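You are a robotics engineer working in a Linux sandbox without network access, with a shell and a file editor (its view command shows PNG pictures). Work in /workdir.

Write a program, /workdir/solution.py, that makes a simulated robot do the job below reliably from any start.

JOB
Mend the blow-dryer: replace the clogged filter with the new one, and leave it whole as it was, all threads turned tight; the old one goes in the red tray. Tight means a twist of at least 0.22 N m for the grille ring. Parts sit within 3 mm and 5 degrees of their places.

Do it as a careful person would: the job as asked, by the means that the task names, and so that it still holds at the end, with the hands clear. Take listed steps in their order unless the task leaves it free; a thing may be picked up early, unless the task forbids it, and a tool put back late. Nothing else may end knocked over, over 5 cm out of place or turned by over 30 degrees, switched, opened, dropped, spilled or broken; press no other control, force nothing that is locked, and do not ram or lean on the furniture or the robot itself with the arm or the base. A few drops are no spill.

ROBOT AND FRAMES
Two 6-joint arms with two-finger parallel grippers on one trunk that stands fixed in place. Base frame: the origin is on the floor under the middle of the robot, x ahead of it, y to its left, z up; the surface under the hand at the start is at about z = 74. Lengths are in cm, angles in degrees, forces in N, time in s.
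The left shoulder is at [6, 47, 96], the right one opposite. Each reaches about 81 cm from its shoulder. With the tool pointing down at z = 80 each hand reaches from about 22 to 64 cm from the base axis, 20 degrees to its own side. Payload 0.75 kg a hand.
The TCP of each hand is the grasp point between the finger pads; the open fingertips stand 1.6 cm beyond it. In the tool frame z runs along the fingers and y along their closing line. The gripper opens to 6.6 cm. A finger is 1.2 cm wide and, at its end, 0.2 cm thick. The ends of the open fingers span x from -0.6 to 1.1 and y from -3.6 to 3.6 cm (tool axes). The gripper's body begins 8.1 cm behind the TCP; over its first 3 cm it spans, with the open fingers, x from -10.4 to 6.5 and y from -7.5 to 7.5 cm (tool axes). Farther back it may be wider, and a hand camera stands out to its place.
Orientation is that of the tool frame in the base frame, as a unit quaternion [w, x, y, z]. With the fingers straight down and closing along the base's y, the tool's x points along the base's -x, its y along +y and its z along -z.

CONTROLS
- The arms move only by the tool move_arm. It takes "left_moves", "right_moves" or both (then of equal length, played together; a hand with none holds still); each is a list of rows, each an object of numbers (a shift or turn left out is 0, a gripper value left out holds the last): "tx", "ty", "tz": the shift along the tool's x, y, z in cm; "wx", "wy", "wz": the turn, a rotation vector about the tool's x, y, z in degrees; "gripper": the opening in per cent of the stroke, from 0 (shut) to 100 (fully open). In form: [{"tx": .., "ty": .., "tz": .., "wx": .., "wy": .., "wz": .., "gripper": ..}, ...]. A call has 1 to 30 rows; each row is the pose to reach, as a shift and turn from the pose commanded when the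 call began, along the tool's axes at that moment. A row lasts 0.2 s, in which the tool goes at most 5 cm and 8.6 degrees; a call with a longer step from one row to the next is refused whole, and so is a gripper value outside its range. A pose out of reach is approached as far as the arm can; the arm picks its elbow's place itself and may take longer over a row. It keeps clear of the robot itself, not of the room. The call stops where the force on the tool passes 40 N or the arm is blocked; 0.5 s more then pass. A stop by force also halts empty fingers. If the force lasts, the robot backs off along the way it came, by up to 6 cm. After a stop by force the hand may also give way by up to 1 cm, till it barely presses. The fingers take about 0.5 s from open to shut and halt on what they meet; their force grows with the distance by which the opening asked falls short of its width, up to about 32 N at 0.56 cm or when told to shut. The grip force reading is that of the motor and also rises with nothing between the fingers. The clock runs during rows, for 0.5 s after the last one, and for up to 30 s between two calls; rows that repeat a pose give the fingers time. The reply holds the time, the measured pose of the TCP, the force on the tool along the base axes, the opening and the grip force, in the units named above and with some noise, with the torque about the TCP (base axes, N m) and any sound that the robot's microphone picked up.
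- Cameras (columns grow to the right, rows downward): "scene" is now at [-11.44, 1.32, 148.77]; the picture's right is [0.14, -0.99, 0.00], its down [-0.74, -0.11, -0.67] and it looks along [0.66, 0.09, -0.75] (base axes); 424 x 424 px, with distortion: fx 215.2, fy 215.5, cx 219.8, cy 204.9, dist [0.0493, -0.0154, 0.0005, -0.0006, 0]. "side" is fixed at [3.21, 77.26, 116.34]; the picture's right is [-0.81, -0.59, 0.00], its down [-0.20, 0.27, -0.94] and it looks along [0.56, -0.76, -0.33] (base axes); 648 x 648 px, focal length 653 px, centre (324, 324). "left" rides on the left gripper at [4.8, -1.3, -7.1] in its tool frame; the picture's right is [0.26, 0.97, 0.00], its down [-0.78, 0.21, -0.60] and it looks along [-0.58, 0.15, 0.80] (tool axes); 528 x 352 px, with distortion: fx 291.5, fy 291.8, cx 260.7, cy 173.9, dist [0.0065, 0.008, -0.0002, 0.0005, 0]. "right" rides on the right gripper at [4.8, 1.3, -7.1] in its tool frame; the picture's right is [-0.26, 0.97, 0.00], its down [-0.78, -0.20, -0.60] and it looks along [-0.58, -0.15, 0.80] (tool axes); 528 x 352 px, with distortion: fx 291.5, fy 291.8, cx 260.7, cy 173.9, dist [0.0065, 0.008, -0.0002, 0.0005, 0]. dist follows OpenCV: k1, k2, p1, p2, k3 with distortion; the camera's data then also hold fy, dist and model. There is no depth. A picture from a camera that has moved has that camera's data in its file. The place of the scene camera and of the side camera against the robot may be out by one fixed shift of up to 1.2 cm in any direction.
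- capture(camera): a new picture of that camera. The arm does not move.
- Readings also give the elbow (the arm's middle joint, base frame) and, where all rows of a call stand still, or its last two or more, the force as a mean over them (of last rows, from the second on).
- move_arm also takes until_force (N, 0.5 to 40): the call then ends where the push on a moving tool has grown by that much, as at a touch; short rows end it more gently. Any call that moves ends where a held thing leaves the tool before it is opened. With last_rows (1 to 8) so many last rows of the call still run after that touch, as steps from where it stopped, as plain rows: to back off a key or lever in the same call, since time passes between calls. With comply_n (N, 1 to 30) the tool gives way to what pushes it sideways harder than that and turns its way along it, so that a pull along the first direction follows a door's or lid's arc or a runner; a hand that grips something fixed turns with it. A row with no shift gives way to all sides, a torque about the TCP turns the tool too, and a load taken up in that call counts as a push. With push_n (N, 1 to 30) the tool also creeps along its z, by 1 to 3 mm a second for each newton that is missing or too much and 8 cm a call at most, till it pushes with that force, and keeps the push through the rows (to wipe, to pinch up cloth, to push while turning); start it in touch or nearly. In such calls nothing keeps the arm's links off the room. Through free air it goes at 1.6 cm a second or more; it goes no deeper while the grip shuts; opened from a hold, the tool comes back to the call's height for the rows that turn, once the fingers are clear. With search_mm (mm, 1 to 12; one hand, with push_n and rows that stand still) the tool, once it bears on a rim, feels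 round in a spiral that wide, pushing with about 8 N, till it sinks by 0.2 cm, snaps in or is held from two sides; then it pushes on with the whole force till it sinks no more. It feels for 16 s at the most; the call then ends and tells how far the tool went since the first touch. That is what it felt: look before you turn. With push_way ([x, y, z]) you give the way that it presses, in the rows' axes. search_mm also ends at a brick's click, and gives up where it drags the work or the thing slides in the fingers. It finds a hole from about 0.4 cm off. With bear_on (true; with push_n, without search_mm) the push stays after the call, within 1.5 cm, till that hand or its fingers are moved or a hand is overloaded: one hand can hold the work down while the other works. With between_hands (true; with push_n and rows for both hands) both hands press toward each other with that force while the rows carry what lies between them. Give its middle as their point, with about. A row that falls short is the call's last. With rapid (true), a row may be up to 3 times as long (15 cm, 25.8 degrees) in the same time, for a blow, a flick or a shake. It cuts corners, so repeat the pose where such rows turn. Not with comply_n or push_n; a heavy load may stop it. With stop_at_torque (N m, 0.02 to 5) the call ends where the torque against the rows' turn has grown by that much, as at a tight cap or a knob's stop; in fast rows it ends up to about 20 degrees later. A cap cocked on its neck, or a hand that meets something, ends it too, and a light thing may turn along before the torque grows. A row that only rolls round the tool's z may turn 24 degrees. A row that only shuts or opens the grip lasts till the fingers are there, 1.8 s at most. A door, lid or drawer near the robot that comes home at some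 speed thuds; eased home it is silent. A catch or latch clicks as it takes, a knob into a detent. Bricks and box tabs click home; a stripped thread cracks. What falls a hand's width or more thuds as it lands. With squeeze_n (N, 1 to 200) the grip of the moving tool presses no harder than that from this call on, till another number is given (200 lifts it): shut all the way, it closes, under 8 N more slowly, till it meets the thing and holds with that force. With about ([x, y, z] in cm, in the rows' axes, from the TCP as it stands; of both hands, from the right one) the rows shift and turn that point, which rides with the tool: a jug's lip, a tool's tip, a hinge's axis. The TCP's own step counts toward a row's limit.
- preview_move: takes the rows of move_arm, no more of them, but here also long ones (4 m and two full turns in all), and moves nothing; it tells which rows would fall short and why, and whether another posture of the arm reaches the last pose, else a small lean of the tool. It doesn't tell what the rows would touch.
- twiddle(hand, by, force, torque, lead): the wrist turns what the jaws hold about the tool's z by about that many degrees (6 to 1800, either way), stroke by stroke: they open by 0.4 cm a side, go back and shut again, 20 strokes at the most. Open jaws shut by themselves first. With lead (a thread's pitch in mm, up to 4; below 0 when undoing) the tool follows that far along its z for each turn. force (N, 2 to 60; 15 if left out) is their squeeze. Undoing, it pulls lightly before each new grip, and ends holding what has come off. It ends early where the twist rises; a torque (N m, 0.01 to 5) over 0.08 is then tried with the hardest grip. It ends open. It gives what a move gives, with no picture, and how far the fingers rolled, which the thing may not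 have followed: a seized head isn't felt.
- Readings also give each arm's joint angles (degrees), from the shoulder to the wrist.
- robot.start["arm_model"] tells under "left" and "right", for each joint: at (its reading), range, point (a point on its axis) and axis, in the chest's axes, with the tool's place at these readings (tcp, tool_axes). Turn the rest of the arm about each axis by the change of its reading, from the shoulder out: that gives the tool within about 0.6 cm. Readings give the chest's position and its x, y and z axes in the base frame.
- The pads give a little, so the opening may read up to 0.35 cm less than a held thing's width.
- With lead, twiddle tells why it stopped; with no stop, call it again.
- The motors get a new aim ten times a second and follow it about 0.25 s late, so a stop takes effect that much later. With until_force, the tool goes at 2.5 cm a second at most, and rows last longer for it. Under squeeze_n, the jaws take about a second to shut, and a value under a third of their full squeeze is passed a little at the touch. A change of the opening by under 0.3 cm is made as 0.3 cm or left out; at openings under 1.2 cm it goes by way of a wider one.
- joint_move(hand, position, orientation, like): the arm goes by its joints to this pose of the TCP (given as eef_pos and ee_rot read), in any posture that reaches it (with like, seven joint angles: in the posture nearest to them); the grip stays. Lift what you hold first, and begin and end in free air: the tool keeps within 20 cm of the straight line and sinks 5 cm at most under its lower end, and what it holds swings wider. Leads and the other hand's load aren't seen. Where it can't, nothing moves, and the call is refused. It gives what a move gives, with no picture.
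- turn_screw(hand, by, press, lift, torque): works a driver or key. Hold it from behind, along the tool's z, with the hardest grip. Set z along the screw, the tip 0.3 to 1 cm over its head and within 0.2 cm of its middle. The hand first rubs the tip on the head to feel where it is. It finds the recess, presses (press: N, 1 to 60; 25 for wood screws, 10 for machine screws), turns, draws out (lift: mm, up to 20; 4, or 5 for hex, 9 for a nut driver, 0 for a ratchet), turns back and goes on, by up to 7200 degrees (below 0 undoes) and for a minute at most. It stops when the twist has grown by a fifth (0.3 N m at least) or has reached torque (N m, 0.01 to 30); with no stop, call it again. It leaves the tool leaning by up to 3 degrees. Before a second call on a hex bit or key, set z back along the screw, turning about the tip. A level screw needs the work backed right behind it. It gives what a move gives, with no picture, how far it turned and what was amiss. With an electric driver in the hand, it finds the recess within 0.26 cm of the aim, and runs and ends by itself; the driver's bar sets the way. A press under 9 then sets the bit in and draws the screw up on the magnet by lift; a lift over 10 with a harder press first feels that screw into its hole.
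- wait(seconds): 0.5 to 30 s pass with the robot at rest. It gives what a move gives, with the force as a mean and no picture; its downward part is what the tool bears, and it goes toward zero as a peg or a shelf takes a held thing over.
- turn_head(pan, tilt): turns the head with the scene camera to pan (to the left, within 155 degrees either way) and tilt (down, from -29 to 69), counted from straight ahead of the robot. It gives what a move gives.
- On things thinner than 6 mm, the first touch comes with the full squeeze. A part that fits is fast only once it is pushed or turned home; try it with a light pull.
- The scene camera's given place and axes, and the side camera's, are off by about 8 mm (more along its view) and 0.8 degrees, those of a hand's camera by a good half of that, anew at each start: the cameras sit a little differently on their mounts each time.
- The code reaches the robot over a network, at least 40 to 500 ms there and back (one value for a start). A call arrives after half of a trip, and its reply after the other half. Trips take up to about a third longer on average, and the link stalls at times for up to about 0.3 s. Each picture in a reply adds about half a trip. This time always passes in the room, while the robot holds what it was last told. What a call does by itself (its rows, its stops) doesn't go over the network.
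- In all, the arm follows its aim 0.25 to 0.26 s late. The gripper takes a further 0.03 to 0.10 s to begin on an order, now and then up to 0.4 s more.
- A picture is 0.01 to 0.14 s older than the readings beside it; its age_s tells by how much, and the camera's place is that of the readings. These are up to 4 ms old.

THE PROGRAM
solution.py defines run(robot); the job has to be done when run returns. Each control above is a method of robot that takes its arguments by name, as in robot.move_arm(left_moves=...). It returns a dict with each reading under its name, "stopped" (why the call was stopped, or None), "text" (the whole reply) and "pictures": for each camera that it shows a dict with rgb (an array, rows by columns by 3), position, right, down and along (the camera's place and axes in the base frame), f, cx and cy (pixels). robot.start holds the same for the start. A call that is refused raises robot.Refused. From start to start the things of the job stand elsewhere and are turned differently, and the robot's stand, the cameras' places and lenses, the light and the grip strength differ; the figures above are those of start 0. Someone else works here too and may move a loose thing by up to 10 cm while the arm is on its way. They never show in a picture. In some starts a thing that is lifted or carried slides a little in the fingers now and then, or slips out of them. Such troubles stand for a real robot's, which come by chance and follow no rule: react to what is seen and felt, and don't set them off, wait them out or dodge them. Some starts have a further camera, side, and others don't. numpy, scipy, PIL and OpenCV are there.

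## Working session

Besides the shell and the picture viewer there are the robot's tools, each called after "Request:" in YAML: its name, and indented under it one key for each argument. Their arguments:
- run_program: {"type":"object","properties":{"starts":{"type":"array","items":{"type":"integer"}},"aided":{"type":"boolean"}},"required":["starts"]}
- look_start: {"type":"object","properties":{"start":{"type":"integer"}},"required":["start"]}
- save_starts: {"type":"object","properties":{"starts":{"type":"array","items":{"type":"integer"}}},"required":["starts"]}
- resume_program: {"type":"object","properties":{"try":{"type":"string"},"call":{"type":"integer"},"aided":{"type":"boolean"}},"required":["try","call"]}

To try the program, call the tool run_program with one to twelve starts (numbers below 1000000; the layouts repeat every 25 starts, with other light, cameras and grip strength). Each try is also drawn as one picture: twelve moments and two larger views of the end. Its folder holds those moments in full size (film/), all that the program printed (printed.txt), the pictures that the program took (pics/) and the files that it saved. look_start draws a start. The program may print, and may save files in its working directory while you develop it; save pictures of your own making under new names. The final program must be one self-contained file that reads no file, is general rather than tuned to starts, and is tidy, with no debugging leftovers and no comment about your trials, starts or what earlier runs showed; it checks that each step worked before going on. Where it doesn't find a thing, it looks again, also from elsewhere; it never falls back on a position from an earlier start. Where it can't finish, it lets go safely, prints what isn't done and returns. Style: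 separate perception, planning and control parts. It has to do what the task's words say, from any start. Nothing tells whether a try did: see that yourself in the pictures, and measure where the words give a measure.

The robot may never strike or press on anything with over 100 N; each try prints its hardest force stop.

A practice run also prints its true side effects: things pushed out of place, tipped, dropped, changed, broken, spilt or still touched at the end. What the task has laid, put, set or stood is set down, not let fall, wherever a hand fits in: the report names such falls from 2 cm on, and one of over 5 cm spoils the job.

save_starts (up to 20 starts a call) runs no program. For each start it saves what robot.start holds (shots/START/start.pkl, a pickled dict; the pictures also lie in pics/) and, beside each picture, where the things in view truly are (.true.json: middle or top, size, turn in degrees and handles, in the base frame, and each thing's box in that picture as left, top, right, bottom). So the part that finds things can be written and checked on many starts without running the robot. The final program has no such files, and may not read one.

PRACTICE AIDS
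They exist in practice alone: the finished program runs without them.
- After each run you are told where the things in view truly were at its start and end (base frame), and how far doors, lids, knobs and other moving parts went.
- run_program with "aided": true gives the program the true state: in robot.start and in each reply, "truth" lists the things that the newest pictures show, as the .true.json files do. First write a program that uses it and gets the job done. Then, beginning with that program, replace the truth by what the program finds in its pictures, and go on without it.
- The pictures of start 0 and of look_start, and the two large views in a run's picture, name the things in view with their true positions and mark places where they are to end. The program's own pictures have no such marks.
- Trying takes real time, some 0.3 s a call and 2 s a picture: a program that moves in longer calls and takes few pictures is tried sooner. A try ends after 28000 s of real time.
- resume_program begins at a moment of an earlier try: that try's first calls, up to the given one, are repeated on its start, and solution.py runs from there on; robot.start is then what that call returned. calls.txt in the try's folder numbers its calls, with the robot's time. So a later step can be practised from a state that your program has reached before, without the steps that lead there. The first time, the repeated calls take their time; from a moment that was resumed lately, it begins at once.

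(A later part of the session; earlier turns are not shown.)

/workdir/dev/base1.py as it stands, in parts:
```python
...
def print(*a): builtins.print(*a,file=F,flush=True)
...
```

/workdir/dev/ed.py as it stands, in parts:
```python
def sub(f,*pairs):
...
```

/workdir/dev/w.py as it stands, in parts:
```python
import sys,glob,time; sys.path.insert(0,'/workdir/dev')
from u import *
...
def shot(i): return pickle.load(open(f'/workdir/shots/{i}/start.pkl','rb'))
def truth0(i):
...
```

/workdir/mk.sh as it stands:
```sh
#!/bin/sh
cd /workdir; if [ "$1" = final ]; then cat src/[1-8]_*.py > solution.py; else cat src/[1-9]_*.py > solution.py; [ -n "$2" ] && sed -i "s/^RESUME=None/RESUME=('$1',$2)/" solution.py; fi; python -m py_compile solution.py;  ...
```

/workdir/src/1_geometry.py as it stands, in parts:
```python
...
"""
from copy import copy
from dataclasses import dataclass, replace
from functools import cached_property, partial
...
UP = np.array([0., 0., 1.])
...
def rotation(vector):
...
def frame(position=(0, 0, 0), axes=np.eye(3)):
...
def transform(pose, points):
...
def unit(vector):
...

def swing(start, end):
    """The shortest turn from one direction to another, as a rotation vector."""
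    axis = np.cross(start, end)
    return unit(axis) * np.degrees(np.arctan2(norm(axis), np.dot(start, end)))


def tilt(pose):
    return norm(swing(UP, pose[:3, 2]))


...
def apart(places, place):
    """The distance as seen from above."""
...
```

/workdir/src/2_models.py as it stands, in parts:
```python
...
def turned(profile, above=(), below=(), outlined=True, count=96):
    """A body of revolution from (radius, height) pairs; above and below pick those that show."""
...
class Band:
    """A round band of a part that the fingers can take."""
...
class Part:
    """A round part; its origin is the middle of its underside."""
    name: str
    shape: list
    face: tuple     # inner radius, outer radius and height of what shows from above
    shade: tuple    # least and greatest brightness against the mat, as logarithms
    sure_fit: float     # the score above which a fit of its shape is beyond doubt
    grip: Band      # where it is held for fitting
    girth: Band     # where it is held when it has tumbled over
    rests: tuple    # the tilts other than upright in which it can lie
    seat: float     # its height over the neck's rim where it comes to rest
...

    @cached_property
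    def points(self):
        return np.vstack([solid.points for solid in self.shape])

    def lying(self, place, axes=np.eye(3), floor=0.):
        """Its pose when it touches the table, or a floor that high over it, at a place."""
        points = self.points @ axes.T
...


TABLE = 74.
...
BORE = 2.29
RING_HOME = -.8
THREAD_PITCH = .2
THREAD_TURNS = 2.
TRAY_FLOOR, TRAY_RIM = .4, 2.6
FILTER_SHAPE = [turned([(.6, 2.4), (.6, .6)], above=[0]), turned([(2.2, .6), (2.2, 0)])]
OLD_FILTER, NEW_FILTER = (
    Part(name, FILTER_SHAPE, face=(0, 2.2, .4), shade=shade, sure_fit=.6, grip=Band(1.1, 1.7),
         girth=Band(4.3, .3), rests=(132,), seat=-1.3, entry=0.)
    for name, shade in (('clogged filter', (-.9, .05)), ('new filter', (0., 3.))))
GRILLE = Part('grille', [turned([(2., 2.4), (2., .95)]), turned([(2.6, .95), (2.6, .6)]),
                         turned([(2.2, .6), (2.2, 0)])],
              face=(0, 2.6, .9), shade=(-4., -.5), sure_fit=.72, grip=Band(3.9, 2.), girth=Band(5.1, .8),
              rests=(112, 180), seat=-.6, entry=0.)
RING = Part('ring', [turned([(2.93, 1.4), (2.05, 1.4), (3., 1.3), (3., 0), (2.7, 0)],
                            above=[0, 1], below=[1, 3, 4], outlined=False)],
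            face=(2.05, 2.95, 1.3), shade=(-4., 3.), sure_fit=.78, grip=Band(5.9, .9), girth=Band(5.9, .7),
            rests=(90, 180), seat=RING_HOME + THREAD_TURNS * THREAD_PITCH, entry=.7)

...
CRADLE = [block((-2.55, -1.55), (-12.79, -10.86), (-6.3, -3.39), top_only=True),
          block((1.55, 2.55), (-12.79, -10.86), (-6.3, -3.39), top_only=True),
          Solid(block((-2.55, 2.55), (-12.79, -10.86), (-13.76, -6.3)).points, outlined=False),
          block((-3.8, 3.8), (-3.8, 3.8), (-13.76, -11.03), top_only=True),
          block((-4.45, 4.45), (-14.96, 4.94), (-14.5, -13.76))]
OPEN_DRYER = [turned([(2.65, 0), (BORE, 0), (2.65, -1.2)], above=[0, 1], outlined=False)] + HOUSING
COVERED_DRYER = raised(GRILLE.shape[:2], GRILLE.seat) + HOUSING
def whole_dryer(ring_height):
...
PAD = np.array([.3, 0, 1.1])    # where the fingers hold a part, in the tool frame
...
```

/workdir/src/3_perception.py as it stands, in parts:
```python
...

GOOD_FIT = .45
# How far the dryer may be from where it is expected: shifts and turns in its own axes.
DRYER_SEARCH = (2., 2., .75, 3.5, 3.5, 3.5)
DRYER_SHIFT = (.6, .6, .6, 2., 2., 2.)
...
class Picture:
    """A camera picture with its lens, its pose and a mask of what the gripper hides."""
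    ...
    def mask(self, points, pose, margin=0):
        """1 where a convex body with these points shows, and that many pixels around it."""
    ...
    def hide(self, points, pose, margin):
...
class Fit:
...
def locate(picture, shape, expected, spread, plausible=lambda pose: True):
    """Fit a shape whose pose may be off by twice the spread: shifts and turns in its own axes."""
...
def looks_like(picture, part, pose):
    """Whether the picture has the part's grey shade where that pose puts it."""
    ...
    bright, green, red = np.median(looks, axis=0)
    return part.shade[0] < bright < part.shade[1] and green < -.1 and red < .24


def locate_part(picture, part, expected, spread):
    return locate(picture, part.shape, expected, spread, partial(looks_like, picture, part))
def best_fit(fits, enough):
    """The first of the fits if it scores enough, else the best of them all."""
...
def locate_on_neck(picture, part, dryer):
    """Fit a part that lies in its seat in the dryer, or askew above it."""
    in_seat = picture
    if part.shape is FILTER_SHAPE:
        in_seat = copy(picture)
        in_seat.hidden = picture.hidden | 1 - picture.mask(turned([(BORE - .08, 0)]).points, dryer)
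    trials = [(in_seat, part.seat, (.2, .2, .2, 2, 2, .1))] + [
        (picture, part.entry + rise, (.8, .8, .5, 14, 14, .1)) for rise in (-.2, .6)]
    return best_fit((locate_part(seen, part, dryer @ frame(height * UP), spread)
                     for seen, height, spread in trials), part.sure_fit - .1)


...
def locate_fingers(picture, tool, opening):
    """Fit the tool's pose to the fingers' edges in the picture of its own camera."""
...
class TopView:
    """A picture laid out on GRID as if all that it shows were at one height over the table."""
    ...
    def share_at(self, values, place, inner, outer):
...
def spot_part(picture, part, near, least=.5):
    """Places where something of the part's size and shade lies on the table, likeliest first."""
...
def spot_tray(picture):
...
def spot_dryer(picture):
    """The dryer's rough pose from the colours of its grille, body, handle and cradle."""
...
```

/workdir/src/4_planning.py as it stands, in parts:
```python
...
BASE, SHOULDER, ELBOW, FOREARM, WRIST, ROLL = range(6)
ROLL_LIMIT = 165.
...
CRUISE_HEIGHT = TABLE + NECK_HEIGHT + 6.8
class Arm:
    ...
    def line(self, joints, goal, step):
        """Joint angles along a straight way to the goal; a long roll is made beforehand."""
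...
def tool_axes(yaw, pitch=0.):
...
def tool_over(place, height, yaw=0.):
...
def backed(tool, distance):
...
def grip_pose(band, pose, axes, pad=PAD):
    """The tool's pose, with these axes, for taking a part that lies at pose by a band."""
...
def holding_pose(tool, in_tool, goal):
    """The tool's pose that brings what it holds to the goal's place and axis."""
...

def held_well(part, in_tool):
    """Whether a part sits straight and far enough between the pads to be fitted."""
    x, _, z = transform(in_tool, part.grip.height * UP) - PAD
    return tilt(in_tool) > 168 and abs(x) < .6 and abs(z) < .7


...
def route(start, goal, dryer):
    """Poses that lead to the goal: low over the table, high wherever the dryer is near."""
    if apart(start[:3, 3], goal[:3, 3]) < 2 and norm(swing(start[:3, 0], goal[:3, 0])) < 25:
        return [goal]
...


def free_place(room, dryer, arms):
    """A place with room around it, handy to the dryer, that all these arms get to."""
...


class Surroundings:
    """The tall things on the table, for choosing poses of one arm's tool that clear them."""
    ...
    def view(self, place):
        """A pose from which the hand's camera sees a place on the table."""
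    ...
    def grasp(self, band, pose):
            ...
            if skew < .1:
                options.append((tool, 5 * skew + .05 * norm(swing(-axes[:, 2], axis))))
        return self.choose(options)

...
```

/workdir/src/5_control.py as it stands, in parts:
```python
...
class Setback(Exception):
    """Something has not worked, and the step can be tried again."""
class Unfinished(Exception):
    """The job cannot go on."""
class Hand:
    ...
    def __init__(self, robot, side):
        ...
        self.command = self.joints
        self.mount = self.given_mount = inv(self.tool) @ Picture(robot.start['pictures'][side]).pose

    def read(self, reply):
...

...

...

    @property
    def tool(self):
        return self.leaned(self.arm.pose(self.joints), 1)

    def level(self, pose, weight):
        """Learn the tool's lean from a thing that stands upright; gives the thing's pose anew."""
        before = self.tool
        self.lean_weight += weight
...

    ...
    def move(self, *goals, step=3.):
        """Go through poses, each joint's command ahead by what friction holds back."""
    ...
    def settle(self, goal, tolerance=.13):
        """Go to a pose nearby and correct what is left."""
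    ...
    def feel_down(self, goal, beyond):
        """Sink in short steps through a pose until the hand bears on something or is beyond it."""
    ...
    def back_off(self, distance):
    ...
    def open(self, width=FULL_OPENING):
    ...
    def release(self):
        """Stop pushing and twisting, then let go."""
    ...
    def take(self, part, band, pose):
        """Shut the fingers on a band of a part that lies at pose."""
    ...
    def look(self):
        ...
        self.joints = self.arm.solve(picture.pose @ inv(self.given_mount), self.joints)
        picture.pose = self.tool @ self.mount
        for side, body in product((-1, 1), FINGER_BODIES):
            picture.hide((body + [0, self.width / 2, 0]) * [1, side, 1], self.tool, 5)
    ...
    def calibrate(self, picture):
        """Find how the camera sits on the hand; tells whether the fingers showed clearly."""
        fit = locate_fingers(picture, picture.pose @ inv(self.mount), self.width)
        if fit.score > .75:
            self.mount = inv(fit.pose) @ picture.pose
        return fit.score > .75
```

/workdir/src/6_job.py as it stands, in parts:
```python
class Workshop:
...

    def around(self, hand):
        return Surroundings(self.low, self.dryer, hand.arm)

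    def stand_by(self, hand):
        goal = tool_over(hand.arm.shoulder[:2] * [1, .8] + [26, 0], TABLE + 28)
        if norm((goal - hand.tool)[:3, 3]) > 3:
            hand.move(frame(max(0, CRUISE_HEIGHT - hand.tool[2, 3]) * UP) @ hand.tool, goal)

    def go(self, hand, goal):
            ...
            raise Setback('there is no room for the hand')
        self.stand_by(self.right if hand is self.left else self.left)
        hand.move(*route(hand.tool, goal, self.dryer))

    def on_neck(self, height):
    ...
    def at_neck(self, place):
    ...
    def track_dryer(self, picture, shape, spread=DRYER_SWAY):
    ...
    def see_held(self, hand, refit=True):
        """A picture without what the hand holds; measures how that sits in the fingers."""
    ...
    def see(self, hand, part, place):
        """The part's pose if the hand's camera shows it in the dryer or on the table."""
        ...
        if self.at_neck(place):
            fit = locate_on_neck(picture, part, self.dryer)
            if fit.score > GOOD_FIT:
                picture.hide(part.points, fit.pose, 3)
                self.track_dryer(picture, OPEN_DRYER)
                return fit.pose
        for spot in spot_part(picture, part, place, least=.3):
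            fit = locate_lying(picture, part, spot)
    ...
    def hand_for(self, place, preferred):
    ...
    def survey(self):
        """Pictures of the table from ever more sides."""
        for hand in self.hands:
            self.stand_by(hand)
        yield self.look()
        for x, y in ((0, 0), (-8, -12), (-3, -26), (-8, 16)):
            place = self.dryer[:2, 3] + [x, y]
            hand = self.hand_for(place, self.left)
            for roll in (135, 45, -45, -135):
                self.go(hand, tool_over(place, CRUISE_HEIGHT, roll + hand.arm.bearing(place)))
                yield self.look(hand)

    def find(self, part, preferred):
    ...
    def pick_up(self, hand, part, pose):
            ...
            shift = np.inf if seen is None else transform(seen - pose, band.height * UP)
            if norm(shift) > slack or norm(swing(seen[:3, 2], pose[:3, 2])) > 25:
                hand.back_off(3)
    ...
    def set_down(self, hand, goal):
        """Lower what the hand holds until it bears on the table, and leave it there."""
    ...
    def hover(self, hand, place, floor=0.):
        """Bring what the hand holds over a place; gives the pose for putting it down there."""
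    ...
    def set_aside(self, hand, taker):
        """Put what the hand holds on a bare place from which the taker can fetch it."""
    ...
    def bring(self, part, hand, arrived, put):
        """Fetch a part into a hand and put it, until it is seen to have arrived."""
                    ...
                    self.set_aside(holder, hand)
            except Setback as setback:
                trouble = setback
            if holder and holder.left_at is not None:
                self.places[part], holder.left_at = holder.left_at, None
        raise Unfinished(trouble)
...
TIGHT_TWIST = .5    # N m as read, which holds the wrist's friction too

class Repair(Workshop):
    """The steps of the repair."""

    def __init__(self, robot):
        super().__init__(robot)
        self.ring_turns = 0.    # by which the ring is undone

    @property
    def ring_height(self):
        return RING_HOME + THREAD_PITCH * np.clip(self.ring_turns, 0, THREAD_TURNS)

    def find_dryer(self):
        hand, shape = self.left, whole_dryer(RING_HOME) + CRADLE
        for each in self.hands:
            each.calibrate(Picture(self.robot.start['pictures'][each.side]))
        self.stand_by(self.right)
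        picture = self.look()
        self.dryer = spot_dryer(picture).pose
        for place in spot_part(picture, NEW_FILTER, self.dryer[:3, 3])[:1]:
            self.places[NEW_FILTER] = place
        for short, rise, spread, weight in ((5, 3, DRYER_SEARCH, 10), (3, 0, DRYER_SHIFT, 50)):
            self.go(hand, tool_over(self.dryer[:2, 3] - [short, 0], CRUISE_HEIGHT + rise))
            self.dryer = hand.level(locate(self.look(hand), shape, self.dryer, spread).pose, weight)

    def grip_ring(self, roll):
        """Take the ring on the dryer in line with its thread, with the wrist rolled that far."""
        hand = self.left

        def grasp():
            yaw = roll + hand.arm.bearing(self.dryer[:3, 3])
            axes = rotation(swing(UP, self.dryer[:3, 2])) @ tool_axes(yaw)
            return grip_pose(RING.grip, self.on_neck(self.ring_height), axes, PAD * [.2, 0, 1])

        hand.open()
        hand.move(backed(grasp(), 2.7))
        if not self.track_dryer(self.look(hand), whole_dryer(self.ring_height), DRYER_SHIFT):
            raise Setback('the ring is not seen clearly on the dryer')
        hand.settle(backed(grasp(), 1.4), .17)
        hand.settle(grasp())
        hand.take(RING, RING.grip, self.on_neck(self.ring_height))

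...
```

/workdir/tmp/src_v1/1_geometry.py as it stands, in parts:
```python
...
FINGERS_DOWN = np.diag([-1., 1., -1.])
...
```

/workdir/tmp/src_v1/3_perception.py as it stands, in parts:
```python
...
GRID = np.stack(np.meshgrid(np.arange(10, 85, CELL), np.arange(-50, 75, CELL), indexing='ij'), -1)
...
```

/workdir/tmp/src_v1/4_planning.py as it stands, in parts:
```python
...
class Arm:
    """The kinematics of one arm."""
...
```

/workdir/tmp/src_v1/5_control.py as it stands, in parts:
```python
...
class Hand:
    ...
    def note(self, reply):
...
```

View /workdir/tmp/a.png

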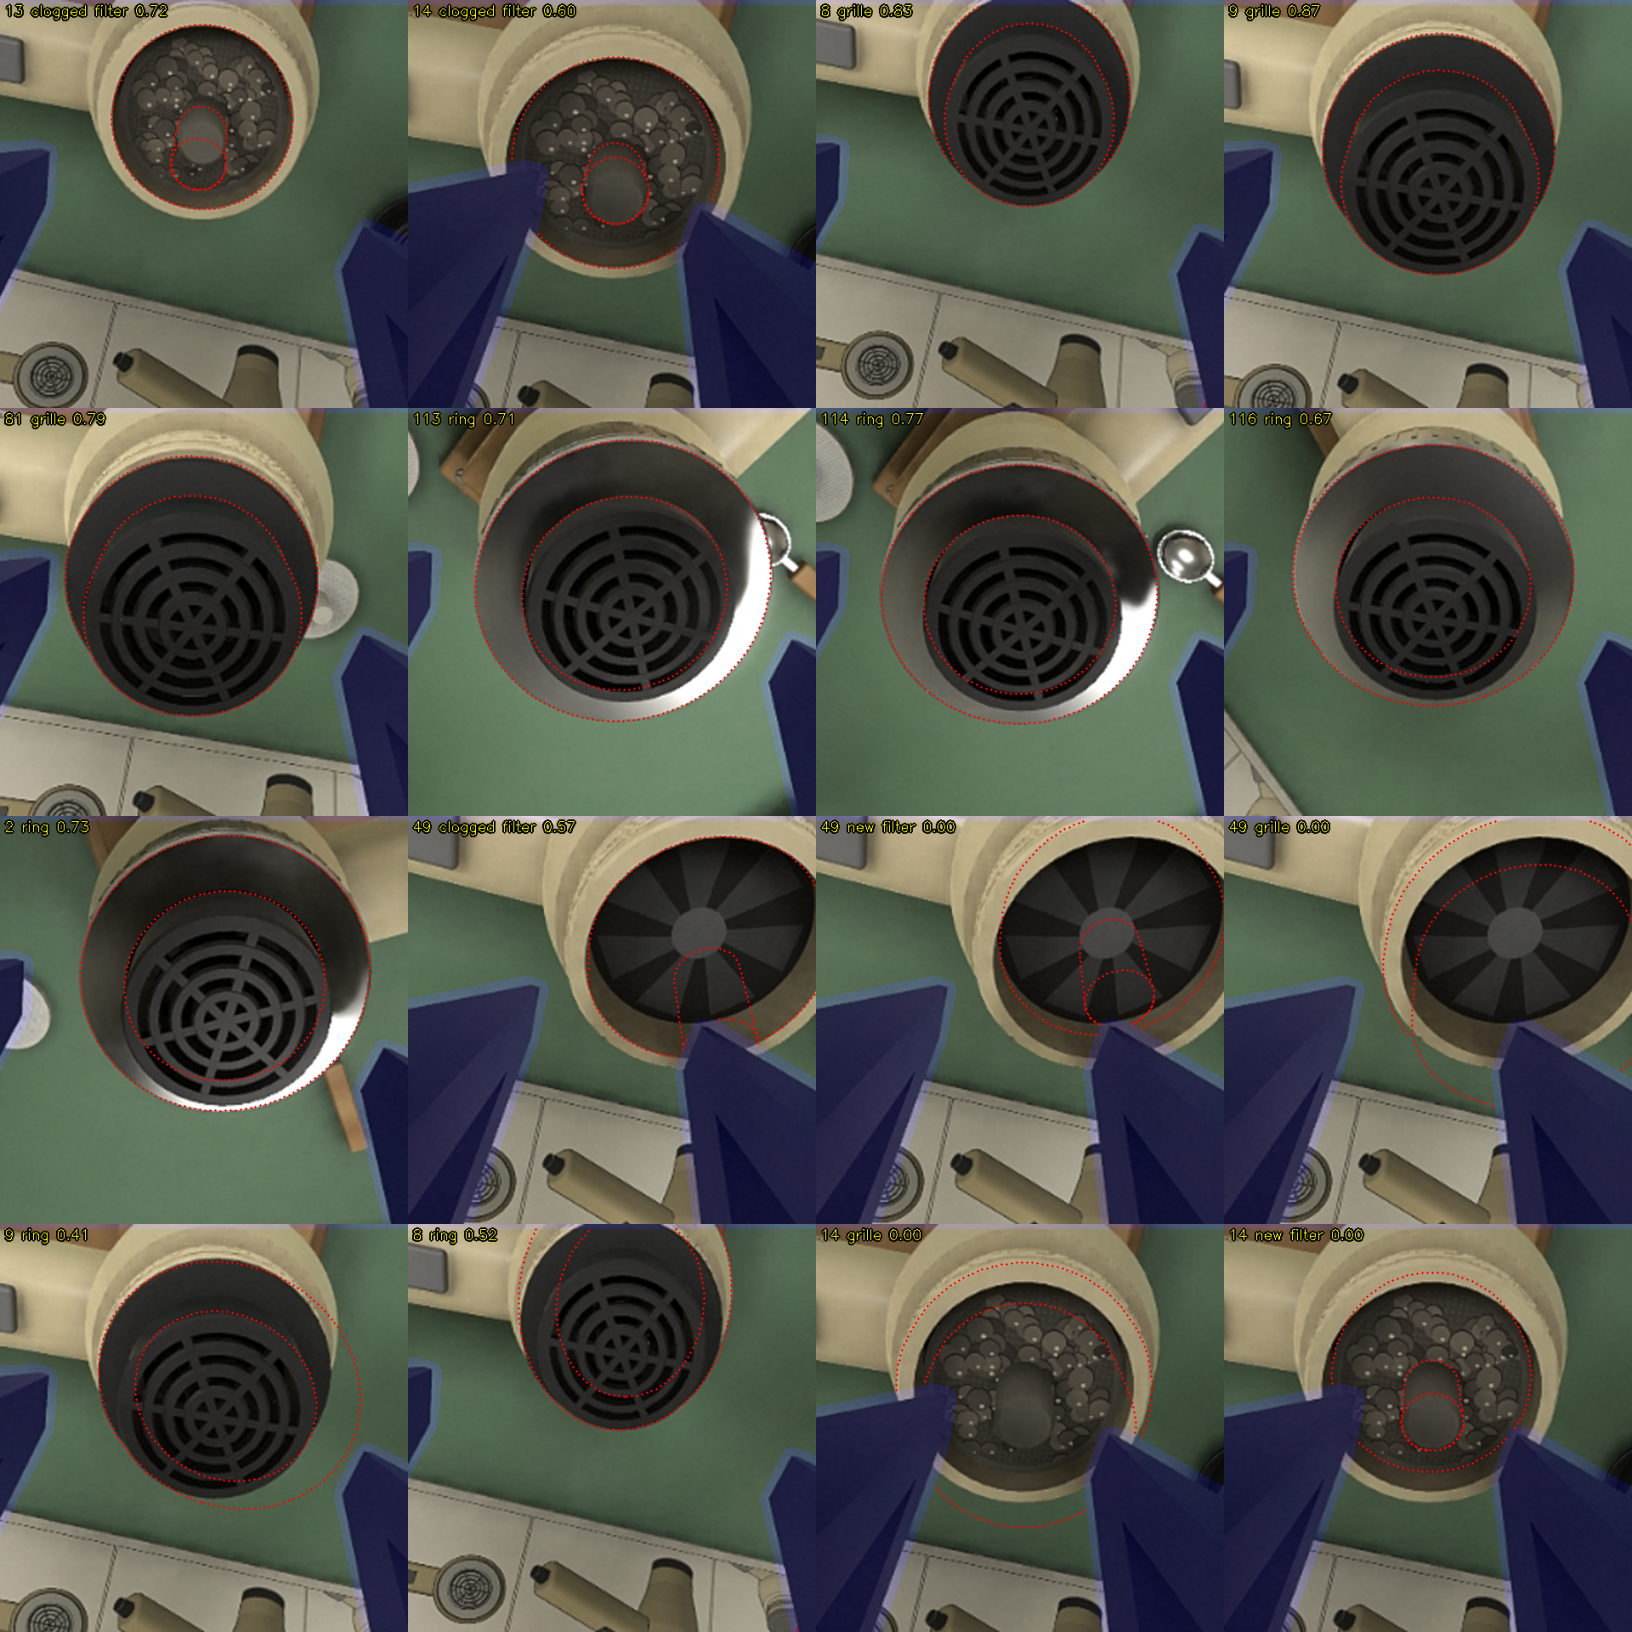

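```bash
cd /workdir/dev && cat > /tmp/e.py <<'EOF'
import sys; sys.path.insert(0,'/workdir/dev')
from ed import sub
sub('1_geometry.py',
('''def swing(start, end):
    """The shortest turn from one direction to another, as a rotation vector."""
    axis = np.cross(start, end)
    return unit(axis) * np.degrees(np.arctan2(norm(axis), np.dot(start, end)))


def tilt(pose):
    return norm(swing(UP, pose[:3, 2]))
''','''def angle_between(start, end):
    return np.degrees(np.arctan2(norm(np.cross(start, end)), np.dot(start, end)))


def swing(start, end):
    """The shortest turn from one direction to another, as a rotation vector."""
    return unit(np.cross(start, end)) * angle_between(start, end)


def tilt(pose):
    return angle_between(UP, pose[:3, 2])
'''),
('from copy import copy\n',''))
sub('2_models.py',
('''    shade: tuple    # least and greatest brightness against the mat, as logarithms
''','''    shade: tuple    # least and greatest brightness against the mat, as logarithms
    tint: tuple     # and redness
'''),
('''    @cached_property
    def points(self):''','''    @property
    def sunk(self):
        """Whether its outline is hidden in the bore once it is seated."""
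        return self.seat + self.face[2] < 0

    @cached_property
    def points(self):'''),
('''    Part(name, FILTER_SHAPE, face=(0, 2.2, .4), shade=shade, sure_fit=.6, grip=Band(1.1, 1.7),
         girth=Band(4.3, .3), rests=(132,), seat=-1.3, entry=0.)
    for name, shade in (('clogged filter', (-.9, .05)), ('new filter', (0., 3.))))''',
'''    Part(name, FILTER_SHAPE, face=(0, 2.2, .5), shade=shade, tint=tint, sure_fit=.6,
         grip=Band(1.1, 1.7), girth=Band(4.3, .3), rests=(132,), seat=-1.3, entry=0.)
    for name, shade, tint in (('clogged filter', (-.9, .05), (.08, .3)),
                              ('new filter', (0., 3.), (-.2, .18))))'''),
('''              face=(0, 2.6, .9), shade=(-4., -.5), sure_fit=.72, grip=Band(3.9, 2.), girth=Band(5.1, .8),
              rests=(112, 180), seat=-.6, entry=0.)''','''              face=(0, 2.6, .9), shade=(-4., -.5), tint=(-.2, .18), sure_fit=.72,
              grip=Band(3.9, 2.), girth=Band(5.1, .8), rests=(112, 180), seat=-.6, entry=0.)'''),
('''            face=(2.05, 2.95, 1.3), shade=(-4., 3.), sure_fit=.78, grip=Band(5.9, .9), girth=Band(5.9, .7),
            rests=(90, 180), seat''','''            face=(2.05, 2.95, 1.3), shade=(-4., 3.), tint=(-.2, .24), sure_fit=.78,
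            grip=Band(5.9, .9), girth=Band(5.9, .7), rests=(90, 180),
            seat'''))
sub('3_perception.py',
("and green < -.1 and red < .24\n\n\ndef locate_part","and green < -.1 and part.tint[0] < red < part.tint[1]\n\n\ndef locate_part"),
('''    in_seat = picture
    if part.shape is FILTER_SHAPE:
        in_seat = copy(picture)
        in_seat.hidden = picture.hidden | 1 - picture.mask(turned([(BORE - .08, 0)]).points, dryer)
    trials = [(in_seat, part.seat, (.2, .2, .2, 2, 2, .1))] + [
        (picture, part.entry + rise, (.8, .8, .5, 14, 14, .1)) for rise in (-.2, .6)]
    return best_fit((locate_part(seen, part, dryer @ frame(height * UP), spread)
                     for seen, height, spread in trials), part.sure_fit - .1)
''','''    seat = dryer @ frame(part.seat * UP)

    def can_rest(pose):
        offset = inv(seat) @ pose
        shows = not part.sunk or tilt(offset) > 14 or norm(offset[:2, 3]) > .5
        return (shows and transform(offset, part.points)[:, 2].min() > -.8
                and looks_like(picture, part, pose))

    trials = [(seat, (.25, .25, .25, 2, 2, .1))] + [
        (dryer @ frame((part.entry + rise) * UP), (.8, .8, .5, 14, 14, .1)) for rise in (-.3, .6)]
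    fit = best_fit((locate(picture, part.shape, *trial, can_rest) for trial in trials), CLEAR_FIT)
    if part.sunk and fit.score < CLEAR_FIT:
        return Fit(seat, float(looks_like(picture, part, seat)))
    return fit
'''),
("GOOD_FIT = .45\n","GOOD_FIT, CLEAR_FIT = .45, .62\n"))
sub('4_planning.py',
("norm(swing(start[:3, 0], goal[:3, 0])) < 25","angle_between(start[:3, 0], goal[:3, 0]) < 25"),
(".05 * norm(swing(-axes[:, 2], axis))",".1 * angle_between(-axes[:, 2], axis)"),
('''def held_well(''','''def fitting_pose(arm, in_tool, goal):
    """A holding pose within reach, with the hand turned as little as may be."""
    poses = [holding_pose(frame(axes=tool_axes(yaw)), in_tool, goal)
             for yaw in sorted(range(-180, 180, 30), key=abs)]
    return next(filter(arm.reaches, poses), poses[0])


def held_well('''),
("tilt(in_tool) > 168","tilt(in_tool) > 171"),
('''def free_place(''','''def lookouts(arm):
    """High poses from which the hand's camera sees all sides of the table within its reach."""
    for bearing in -np.sign(arm.shoulder[1]) * np.array([35, 10, 55]):
        place = arm.shoulder + rotation(bearing * UP) @ [45, 0, 0]
        for roll in (0, 75, 150, -75, -150):
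            yield tool_over(place, CRUISE_HEIGHT + 2, bearing + roll)


def free_place('''))
sub('5_control.py',
('''        self.mount = self.given_mount = inv(self.tool) @ Picture(robot.start['pictures'][side]).pose
''','''        picture = Picture(robot.start['pictures'][side])
        self.mount = self.given_mount = inv(self.tool) @ picture.pose
        self.calibrate(picture)
'''),
('''        picture.pose = self.tool @ self.mount
''','''        if self.mount is self.given_mount and not self.part:
            self.calibrate(picture)
        picture.pose = self.tool @ self.mount
'''),
('''        """Find how the camera sits on the hand; tells whether the fingers showed clearly."""
        fit = locate_fingers(picture, picture.pose @ inv(self.mount), self.width)
        if fit.score > .75:
            self.mount = inv(fit.pose) @ picture.pose
        return fit.score > .75
''','''        """Learn how the camera sits on the hand, if the fingers show clearly."""
        fit = locate_fingers(picture, picture.pose @ inv(self.given_mount), self.width)
        note('calibrate', self.side, fit.score)
        if fit.score > .75:
            self.mount = inv(fit.pose) @ picture.pose
'''))
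sub('6_job.py',
('''    def stand_by(self, hand):
        goal = tool_over(hand.arm.shoulder[:2] * [1, .8] + [26, 0], TABLE + 28)
        if norm((goal - hand.tool)[:3, 3]) > 3:
            hand.move(frame(max(0, CRUISE_HEIGHT - hand.tool[2, 3]) * UP) @ hand.tool, goal)
''','''    @staticmethod
    def cruise(hand, goal):
        """Rise over all that stands on the table, then go to a high pose."""
        hand.move(frame(max(0, CRUISE_HEIGHT - hand.tool[2, 3]) * UP) @ hand.tool, goal)

    def stand_by(self, hand):
        goal = tool_over(hand.arm.shoulder[:2] * [1, .8] + [26, 0], TABLE + 28)
        if norm((goal - hand.tool)[:3, 3]) > 3:
            self.cruise(hand, goal)
'''),
('''            fit = locate_on_neck(picture, part, self.dryer)
            if fit.score > GOOD_FIT:
                picture.hide(part.points, fit.pose, 3)
                self.track_dryer(picture, OPEN_DRYER)
                return fit.pose
''','''            if part.sunk:
                self.track_dryer(picture, OPEN_DRYER, DRYER_SHIFT)
            fit = locate_on_neck(picture, part, self.dryer)
            if fit.score > GOOD_FIT:
                if not part.sunk:
                    picture.hide(part.points, fit.pose, 3)
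                    self.track_dryer(picture, OPEN_DRYER, DRYER_SHIFT)
                return fit.pose
'''),
('''        for x, y in ((0, 0), (-8, -12), (-3, -26), (-8, 16)):
            place = self.dryer[:2, 3] + [x, y]
            hand = self.hand_for(place, self.left)
            for roll in (135, 45, -45, -135):
                self.go(hand, tool_over(place, CRUISE_HEIGHT, roll + hand.arm.bearing(place)))
                yield self.look(hand)
''','''        for hand in self.hands:
            for goal in lookouts(hand.arm):
                self.stand_by(self.other(hand))
                self.cruise(hand, goal)
                yield self.look(hand)
'''),
('''        self.stand_by(self.right if hand is self.left else self.left)
''','''        self.stand_by(self.other(hand))
'''),
('''    def around(self, hand):''','''    def other(self, hand):
        return self.right if hand is self.left else self.left

    def around(self, hand):'''),
("norm(swing(seen[:3, 2], pose[:3, 2])) > 25","angle_between(seen[:3, 2], pose[:3, 2]) > 25"),
('''            except Setback as setback:
                trouble = setback
''','''            except Setback as setback:
                note('SETBACK', setback)
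                trouble = setback
'''))
s=open('/workdir/src/6_job.py').read()
i=s.index('class Repair(Workshop):')
s=s[:i]+'''class Repair(Workshop):
    """The steps of the repair."""

    def __init__(self, robot):
        super().__init__(robot)
        self.ring_turns = 0.    # by which the ring is undone

    # ---- the dryer

    def find_dryer(self):
        hand, shape = self.left, whole_dryer(RING_HOME) + CRADLE
        for picture in self.survey():
            rough = spot_dryer(picture)
            note('rough', rough.score, rough.pose)
            if rough.score < .4:
                continue
            self.dryer = rough.pose
            for place in spot_part(picture, NEW_FILTER, self.dryer[:3, 3])[:1]:
                self.places[NEW_FILTER] = place
            for short, rise, spread, weight in ((5, 3, DRYER_SEARCH, 10), (3, 0, DRYER_SHIFT, 50)):
                self.go(hand, tool_over(self.dryer[:2, 3] - [short, 0], CRUISE_HEIGHT + rise))
                if not self.track_dryer(self.look(hand), shape, spread):
                    break
                self.dryer = hand.level(self.dryer, weight)
            else:
                return
        raise Unfinished('the dryer is nowhere to be seen')

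    def seated(self, part, pose):
        offset = inv(self.on_neck(part.seat)) @ pose
        note('seated?', offset)
        return norm(offset[:2, 3]) < .35 and -.9 < offset[2, 3] < .4 and tilt(offset) < 6

    def watch(self, refit=True):
        """The pose of the held part against the dryer."""
        self.track_dryer(self.see_held(self.left, refit),
                         COVERED_DRYER if self.left.part is RING else OPEN_DRYER)
        return inv(self.dryer) @ self.left.tool @ self.left.in_tool

    def let_go_at_neck(self):
        self.left.release()
        self.left.back_off(2.7)

    # ---- the thread

    @property
    def ring_height(self):
        return RING_HOME + THREAD_PITCH * np.clip(self.ring_turns, 0, THREAD_TURNS)

    def grip_ring(self, roll):
        """Take the ring on the dryer in line with its thread, with the wrist rolled about that far."""
        hand = self.left

        def grasp():
            yaw = roll + hand.arm.bearing(self.dryer[:3, 3])
            axes = rotation(swing(UP, self.dryer[:3, 2])) @ tool_axes(yaw)
            return grip_pose(RING.grip, self.on_neck(self.ring_height), axes, PAD * [.2, 0, 1])

        hand.open()
        for _ in range(4):
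            hand.move(backed(grasp(), 2.7))
            if self.track_dryer(self.look(hand), whole_dryer(self.ring_height), DRYER_SHIFT):
                hand.settle(backed(grasp(), 1.4), .17)
                hand.settle(grasp())
                hand.take(RING, RING.grip, self.on_neck(self.ring_height))
                return
            roll *= .8
        raise Setback('the ring is not seen clearly on the dryer')

    def turn_ring(self, roll, **options):
        """Turn the held ring until the wrist is rolled that far; tells whether it was stopped."""
        before = self.left.joints[ROLL]
        stopped = self.left.roll(roll - before, THREAD_PITCH * (roll - before) / 360, **options)
        self.ring_turns += (self.left.joints[ROLL] - before) / 360
        return stopped

    def unscrew_ring(self):
        """Turn the ring back until a short lift shows that it has left the dryer behind."""
        hand = self.left
        for _ in range(8):
            self.grip_ring(-ROLL_LIMIT)
            self.turn_ring(ROLL_LIMIT, step=8)
            if self.ring_turns > THREAD_TURNS + .5:
                resting = hand.tool
                hand.settle(backed(resting, 1.2))
                if self.watch()[2, 3] > RING.seat + .5:
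                    hand.move(backed(resting, 3), step=.6)
                    return
                hand.settle(resting)
            self.let_go_at_neck()
        raise Unfinished('the ring does not come off')

    def tighten_stroke(self):
        """Turn the ring on by one stroke of the wrist; tells whether it is tight then."""
        hand = self.left
        self.grip_ring(ROLL_LIMIT)
        hand.feel_down(hand.tool, beyond=.4)
        if self.turn_ring(-ROLL_LIMIT + 15, step=6, stop_at_torque=.15):
            for _ in range(10):
                self.turn_ring(hand.joints[ROLL] - 2)
                if hand.twist > TIGHT_TWIST:
                    break
        tight = hand.twist > TIGHT_TWIST
        note('turns', self.ring_turns, 'twist', hand.twist)
        self.let_go_at_neck()
        return tight

    def tighten_ring(self):
        """Screw the ring on; tells whether it ran down its whole thread and sits tight and straight."""
        self.ring_turns = THREAD_TURNS
        for _ in range(7):
            with suppress(Setback):
                if self.tighten_stroke():
                    pose = self.see(self.left, RING, self.dryer[:3, 3])
                    return self.ring_turns < .5 and (pose is None or self.seated(RING, pose))
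        return False

    # ---- the parts

    def pick_up(self, hand, part, pose):
        if part is RING and self.seated(RING, pose):
            self.unscrew_ring()
        else:
            super().pick_up(hand, part, pose)

    def take_off(self, part, taker):
        self.bring(part, self.left, lambda pose: not self.at_neck(pose[:3, 3]),
                   partial(self.set_aside, self.left, taker))

    def insert(self):
        """Lower the held part into its seat; where it meets the rim, lift it and aim anew."""
        hand, part = self.left, self.left.part

        def holding(height):
            return holding_pose(hand.tool, hand.in_tool, self.on_neck(height))

        self.go(hand, fitting_pose(hand.arm, hand.in_tool, self.on_neck(part.entry + 2.2)))
        note('rel high', self.watch())
        for _ in range(8):
            hand.settle(holding(part.entry + .7))
            note('rel low', self.watch())
            if not held_well(part, hand.in_tool):
                break
            hand.feel_down(holding(part.entry), beyond=part.entry - part.seat + .2)
            rel = self.watch(refit=not part.sunk)
            note('rel down', rel)
            if rel[2, 3] < (part.entry + part.seat) / 2:
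                self.let_go_at_neck()
                return
        hand.back_off(2)

    def put_in(self, part):
        self.bring(part, self.left, partial(self.seated, part), self.insert)

    def close_dryer(self):
        """Fit the grille and screw the ring on; a ring that binds early comes off again."""
        for _ in range(3):
            self.put_in(GRILLE)
            self.put_in(RING)
            if self.tighten_ring():
                return
            self.take_off(RING, self.left)
        raise Unfinished('the ring does not run down its thread')

    def put_in_tray(self):
        hand = self.right
        for tray in map(spot_tray, chain([self.look()], self.survey())):
            if tray is not None:
                self.go(hand, self.around(hand).view(tray))
                tray = spot_tray(self.see_held(hand))
            if tray is not None:
                goal = self.hover(hand, tray, TRAY_FLOOR)
                if self.view.share_at(self.view.red, tray, 0, 3.5) > .9:
                    self.set_down(hand, goal)
                    return
        raise Unfinished('the tray is nowhere to be seen')

    def discard(self):
        self.bring(OLD_FILTER, self.right,
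                   lambda pose: self.view.share_at(self.view.red, pose[:3, 3], 2.8, 3.5) > .8,
                   self.put_in_tray)

    # ---- the whole

    def clear_hands(self):
        """Put down whatever is still held, and take the hands away."""
        for hand, _ in product(sorted(self.hands, key=lambda hand: not hand.part), range(4)):
            with suppress(Setback, self.robot.Refused):
                if hand.part:
                    self.set_aside(hand, hand)
                self.stand_by(hand)

    def do(self):
        steps = [('find the dryer', self.find_dryer),
                 ('unscrew the ring', partial(self.take_off, RING, self.left)),
                 ('take off the grille', partial(self.take_off, GRILLE, self.left)),
                 ('take out the clogged filter', partial(self.take_off, OLD_FILTER, self.right)),
                 ('put in the new filter', partial(self.put_in, NEW_FILTER)),
                 ('fit the grille and tighten the ring', self.close_dryer),
                 ('put the clogged filter in the tray', self.discard)]
        try:
            while steps:
                note('STEP', steps[0][0])
                steps[0][1]()
                del steps[0]
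            print('The dryer is mended, and the clogged filter lies in the tray.')
        except (Setback, Unfinished, self.robot.Refused) as trouble:
            print(f'Stopped: {trouble}. Not done: {", ".join(name for name, _ in steps)}.')
        self.clear_hands()


def run(robot):
    Repair(robot).do()
'''
open('/workdir/src/6_job.py','w').write(s)
sub('1_geometry.py',('from dataclasses','from contextlib import suppress\nfrom dataclasses'))
EOF
python /tmp/e.py && python t5.py
```

```text
13 clogged filter 1.0 [-0.   0.  -1.3] 0.0 | 0.89 [ 0.   0.  -1.3] 0.1 0.5
14 clogged filter 1.0 [ 0.  -0.  -1.3] 0.0 | 0.84 [ 0.01  0.   -1.3 ] 0.1 0.53
8 grille 0.83 [-0.02  0.01 -0.6 ] 1.0 | 0.84 [-0.01  0.02 -0.56] 1.3 0.32
9 grille 0.87 [-0.01  0.01 -0.6 ] 0.7 | 0.85 [ 0.01  0.02 -0.59] 0.9 0.32
81 grille 0.79 [ 0.11 -0.03 -0.58] 6.6 | 0.81 [ 0.1  -0.03 -0.28] 6.5 0.31
113 ring 0.71 [ 0.03 -0.01 -0.36] 0.7 | 0.88 [ 0.05 -0.01 -0.25] 0.5 0.29
114 ring 0.76 [ 0.02 -0.02 -0.55] 0.8 | 0.87 [ 0.03 -0.01 -0.44] 0.8 0.29
116 ring 0.66 [-0.03 -0.09 -0.69] 2.7 | 0.86 [-0.05 -0.1  -0.55] 2.5 0.28
2 ring 0.74 [ 0.05 -0.01 -0.64] 1.4 | 0.69 [-0.04  0.05 -0.69] 2.4 0.31
49 clogged filter 0.0 [ 0.  -0.  -1.3] 0.0 | 0.81 [ 0.01  0.01 -1.3 ] 0.4 0.48
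49 new filter 0.0 [ 0.  -0.  -1.3] 0.0 | 0.81 [ 0.01  0.01 -1.3 ] 0.4 0.39
49 grille 0.0 [ 0.  -0.  -0.6] 0.0 | 0.8 [ 0.08  0.02 -0.55] 1.6 0.37
9 ring 0.39 [-0.12  0.56 -0.4 ] 14.9 | 0.83 [-0.1   0.57 -0.38] 15.0 0.52
8 ring 0.38 [-0.14 -0.55 -0.4 ] 13.9 | 0.85 [-0.09 -0.47 -0.59] 13.9 0.53
14 grille 0.0 [ 0.   0.  -0.6] 0.0 | 0.81 [ 0.   -0.   -0.56] 0.2 0.39
14 new filter 0.0 [ 0.  -0.  -1.3] 0.0 | 0.84 [ 0.01  0.   -1.3 ] 0.1 0.39
5032 0.01560831069946289
[44.  22.4] view (array([44. , 22.4, 84. ]), 'z', array([ 0.,  0., -1.]), 'x', array([-0.87,  0.5 ,  0.  ])) 
    grasp (array([43.9 , 22.68, 76.  ]), 'z', array([ 0.,  0., -1.]), 'x', array([ 0.34, -0.94,  0.  ])) 0.06
[48.  18.5] view (array([48. , 18.5, 84. ]), 'z', array([ 0.,  0., -1.]), 'x', array([-0.,  1.,  0.])) 
    grasp (array([48.14, 19.3 , 75.7 ]), 'z', array([-0.09, -0.49, -0.87]), 'x', array([-0.15, -0.85,  0.5 ])) 0.28
[40.3 10. ] view (array([40.3, 10. , 84. ]), 'z', array([ 0.,  0., -1.]), 'x', array([-1.,  0.,  0.])) 
    grasp (array([39.5 ,  9.86, 75.7 ]), 'z', array([ 0.49,  0.09, -0.87]), 'x', array([0.85, 0.15, 0.5 ])) 0.32
[56 10] view None 
    grasp None 0.71
[55.  16.6] view (array([55. , 16.6, 84. ]), 'z', array([ 0.,  0., -1.]), 'x', array([0.5 , 0.87, 0.  ])) 
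    grasp (array([55.31, 16.97, 75.93]), 'z', array([-0.11, -0.13, -0.98]), 'x', array([-0.63, -0.75,  0.17])) 0.31
[26 38] view (array([26., 38., 84.]), 'z', array([ 0.,  0., -1.]), 'x', array([-1.,  0.,  0.])) 
    grasp (array([26.49, 38.  , 75.93]), 'z', array([-0.17,  0.  , -0.98]), 'x', array([-0.98,  0.  ,  0.17])) 0.17
[41  0] view (array([41.,  0., 84.]), 'z', array([ 0.,  0., -1.]), 'x', array([-0.97, -0.26,  0.  ])) 
    grasp (array([41.1 ,  0.  , 76.04]), 'z', array([ 0.17,  0.  , -0.98]), 'x', array([-0.98,  0.  , -0.17])) 0.13
ring 180 0 in hand 140 put 90 [ 0.13 -0.75 -0.64] 0.17
ring 90 0 in hand 60 put 20 [ 0.22 -0.6  -0.77] 0.12
ring 90 90 in hand 40 put 0 [-0.56 -0.32 -0.77] 0.08
ring 90 180 in hand 60 put 20 [-0.56 -0.32 -0.77] 0.08
ring 90 270 in hand 40 put 0 [-0.56 -0.32 -0.77] 0.07
grille 180 0 in hand 140 put 90 [ 0.13 -0.75 -0.64] 0.16
grille 112 0 in hand 82 put 42 [-0.56 -0.32 -0.77] 0.09
grille 112 90 in hand 62 put 22 [-0.56 -0.32 -0.77] 0.08
grille 112 180 in hand 82 put 42 [-0.56 -0.32 -0.77] 0.08
grille 112 270 in hand 62 put 22 [-0.56 -0.32 -0.77] 0.08
new filter 132 0 in hand 102 put 62 [-0.56 -0.32 -0.77] 0.08
new filter 132 90 in hand 92 put 52 [-0.56 -0.32 -0.77] 0.07
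new filter 132 180 in hand 102 put 62 [-0.56 -0.32 -0.77] 0.07
new filter 132 270 in hand 92 put 52 [-0.56 -0.32 -0.77] 0.07
```

```bash
cd /workdir/dev && cat > t6.py <<'EOF'
from w import *
note=lambda *a:None
s=shot(0); A=Arm(s,'left'); print(A.limits)
for pl in ((26,38),(26.5,30),(41,0)):
    g=grip_pose(NEW_FILTER.grip,NEW_FILTER.lying(np.array(pl)),FINGERS_DOWN)
    j=np.array([-A.bearing(g[:3, 3]), 30, 90, 0, 60, 0]); print(pl,A.line(j,g,10)[-1])
for i in range(25):
    s=shot(i); t=truth0(i); n=t['new filter']; c=np.array(n.get('centre',n.get('middle')))
    p=Picture(s['pictures']['scene']); v=TopView(p); D=spot_dryer(p); A=Arm(s,'left')
    near = apart(GRID, p.pose[:3, 3]) < 1.5 * (p.pose[2, 3] - TABLE)
    S=Surroundings(near&v.seen&(v.mat|v.red),D.pose,A)
    def d(T): return None if T is None else (round(T[2,3],1),round(180-tilt(T)),round(np.degrees(np.arctan2(-T[0,1],T[1,1]))))
    sc=[round(locate_fingers(Picture(s['pictures'][h]),frame(s[h+'_eef_pos'],Rotation.from_quat(np.roll(s[h+'_ee_rot'],-1)).as_matrix()),s[h+'_gripper_width']).score,2) for h in ('left','right')]
    print(i,c[:2],A.shoulder[:2],round(apart(c,A.shoulder),1),round(apart(D.pose[:3,3],A.shoulder),1),round(D.score,2),D.pose[:2,3],np.array(spot_part(p,NEW_FILTER,D.pose[:3,3])[:1]),d(S.view(c)),d(S.grasp(NEW_FILTER.grip,NEW_FILTER.lying(c))),*sc)
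EOF
python t6.py | sed 's/np.float64//g'; cd .. && ./mk.sh
```

```text
[[-169.  169.]
 [ -98.   64.]
 [   8.  172.]
 [-169.  169.]
 [  10.  120.]
 [-169.  169.]]
(26, 38) [ 23.92   9.69 148.21   0.01  22.15  23.88]
(26.5, 30) [ 39.27  14.57 138.57   0.01  26.91  39.23]
(41, 0) [53.09 64.17 39.21  0.   76.67 53.05]
0 [48.6 36.4] [ 6.01 47.  ] 43.9 51.4 0.95 [49.   18.75] [[50.25 35.25]] ((84.0), 0, 0) ((76.8), 0, 0) 0.99 1.0
1 [44.2 22.4] [ 5.99 47.02] 45.5 57.9 0.88 [49.25  8.5 ] [[46.25 20.75]] ((84.0), 0, 0) ((76.8), 0, 0) 1.0 1.0
2 [31.8 30.4] [ 6.01 47.01] 30.7 55.2 0.95 [48.   11.25] [[32.25 31.5 ]] ((84.0), 0, 0) ((76.8), 0, 0) 1.0 0.99
3 [40.8 23.1] [ 6.01 46.98] 42.2 55.1 0.93 [47.75 11.  ] [[40.75 24.  ]] ((84.0), 0, 0) ((76.8), 0, 0) 0.97 1.0
4 [43.3 32.2] [ 6. 47.] 40.1 51.3 0.91 [46.5 15.5] [[42.25 32.25]] ((84.0), 0, 0) ((76.8), 0, 0) 0.96 0.99
5 [42.8 24.8] [ 6.01 47.  ] 43.0 55.4 0.96 [48.5 11.5] [[43.75 26.5 ]] ((84.0), 0, 0) ((76.8), 0, 0) 1.0 0.99
6 [54.9 31.7] [ 6.01 46.99] 51.2 57.6 0.95 [53.75 14.75] [[56.25 32.  ]] ((84.0), 0, 0) ((76.8), 0, 0) 1.0 1.0
7 [50.1 35.5] [ 6.01 47.01] 45.6 54.4 0.94 [49.25 14.  ] [[52.   34.75]] ((84.0), 0, 0) ((76.8), 0, 0) 0.97 0.99
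8 [56.1 31.1] [ 6.01 46.99] 52.6 53.5 0.96 [50.5  17.25] [[59.75 34.25]] ((84.0), 0, 0) ((76.8), 0, 0) 0.99 0.99
9 [58.7 27. ] [ 6.02 47.01] 56.4 59.0 0.98 [55.25 14.5 ] [[61.5  26.75]] ((84.0), 0, -15) ((76.8), 0, 20) 0.99 0.99
10 [54.6 19.1] [ 6.   47.01] 56.0 55.5 0.94 [48.25 11.  ] [[55.25 20.5 ]] ((84.0), 0, -105) ((76.7), 10, 100) 1.0 0.99
11 [52.7 35.5] [ 6.01 47.01] 48.1 55.9 0.94 [52.   15.25] [[52.   35.75]] ((84.0), 0, 0) ((76.8), 0, 0) 0.99 1.0
12 [48.9 21.7] [ 6.01 47.  ] 49.8 54.7 0.96 [47.25 11.  ] [[48.75 22.75]] ((84.0), 0, -75) ((76.7), 10, 70) 1.0 1.0
13 [26.5 28.1] [ 6.01 46.99] 27.9 49.4 0.91 [48. 21.] [[27.25 29.  ]] ((84.0), 0, 0) ((76.8), 0, 0) 0.96 1.0
14 [48.3 29.3] [ 6.01 46.99] 45.8 55.3 0.97 [47.75 10.75] [[48.25 30.25]] ((84.0), 0, 0) ((76.8), 0, 0) 0.99 1.0
15 [53.8 25.7] [ 6.02 47.  ] 52.3 50.1 0.93 [45.75 16.5 ] [[52.   26.75]] ((84.0), 0, 0) ((76.8), 0, 90) 1.0 1.0
16 [48.  21.6] [ 5.99 47.01] 49.1 54.1 0.95 [47.5  12.25] [[47.5 24. ]] ((84.0), 0, -75) ((76.7), 10, 80) 1.0 0.99
17 [34.6 26.8] [ 6.03 47.  ] 35.0 52.3 0.93 [46.75 14.25] [[34.   25.75]] ((84.0), 0, 0) ((76.8), 0, 0) 0.97 0.99
18 [37.7 18.4] [ 6.01 46.99] 42.7 54.9 0.96 [47.25 10.75] [[37.25 19.25]] ((84.0), 0, 0) ((76.8), 0, 0) 0.99 0.99
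19 [41.1 20.1] [ 6.01 47.  ] 44.2 56.5 0.96 [53.25 16.  ] [[41.  21.5]] ((84.0), 0, 0) ((76.8), 0, 20) 1.0 1.0
20 [34.7 17.6] [ 6.   46.99] 41.1 50.8 0.83 [46.25 16.  ] [[33.5  18.75]] ((84.0), 0, 0) ((76.8), 0, 170) 0.99 0.97
21 [43.6 38.4] [ 6.01 47.  ] 38.6 49.7 0.91 [48.  20.5] [[44.   38.75]] ((84.0), 0, 0) ((76.8), 0, 0) 0.97 1.0
22 [43.6 32.2] [ 6.01 46.99] 40.4 51.5 0.94 [47.   15.75] [[43.25 32.75]] ((84.0), 0, 0) ((76.8), 0, 0) 0.97 1.0
23 [53.1 23.7] [ 6.01 47.01] 52.5 55.6 0.87 [47.5 10. ] [[53.  23.5]] ((84.0), 0, 0) ((76.8), 0, 0) 0.96 1.0
24 [36.1 28.5] [ 6.02 47.  ] 35.3 53.3 0.83 [49.25 15.75] [[37.  29.5]] ((84.0), 0, 0) ((76.8), 0, 0) 0.96 0.99
1455 solution.py
```

```bash
cd /workdir && sed -i 's/tilt(in_tool) > 171/tilt(in_tool) > 166/' src/4_planning.py && ./mk.sh
```

```text
1455 solution.py
```

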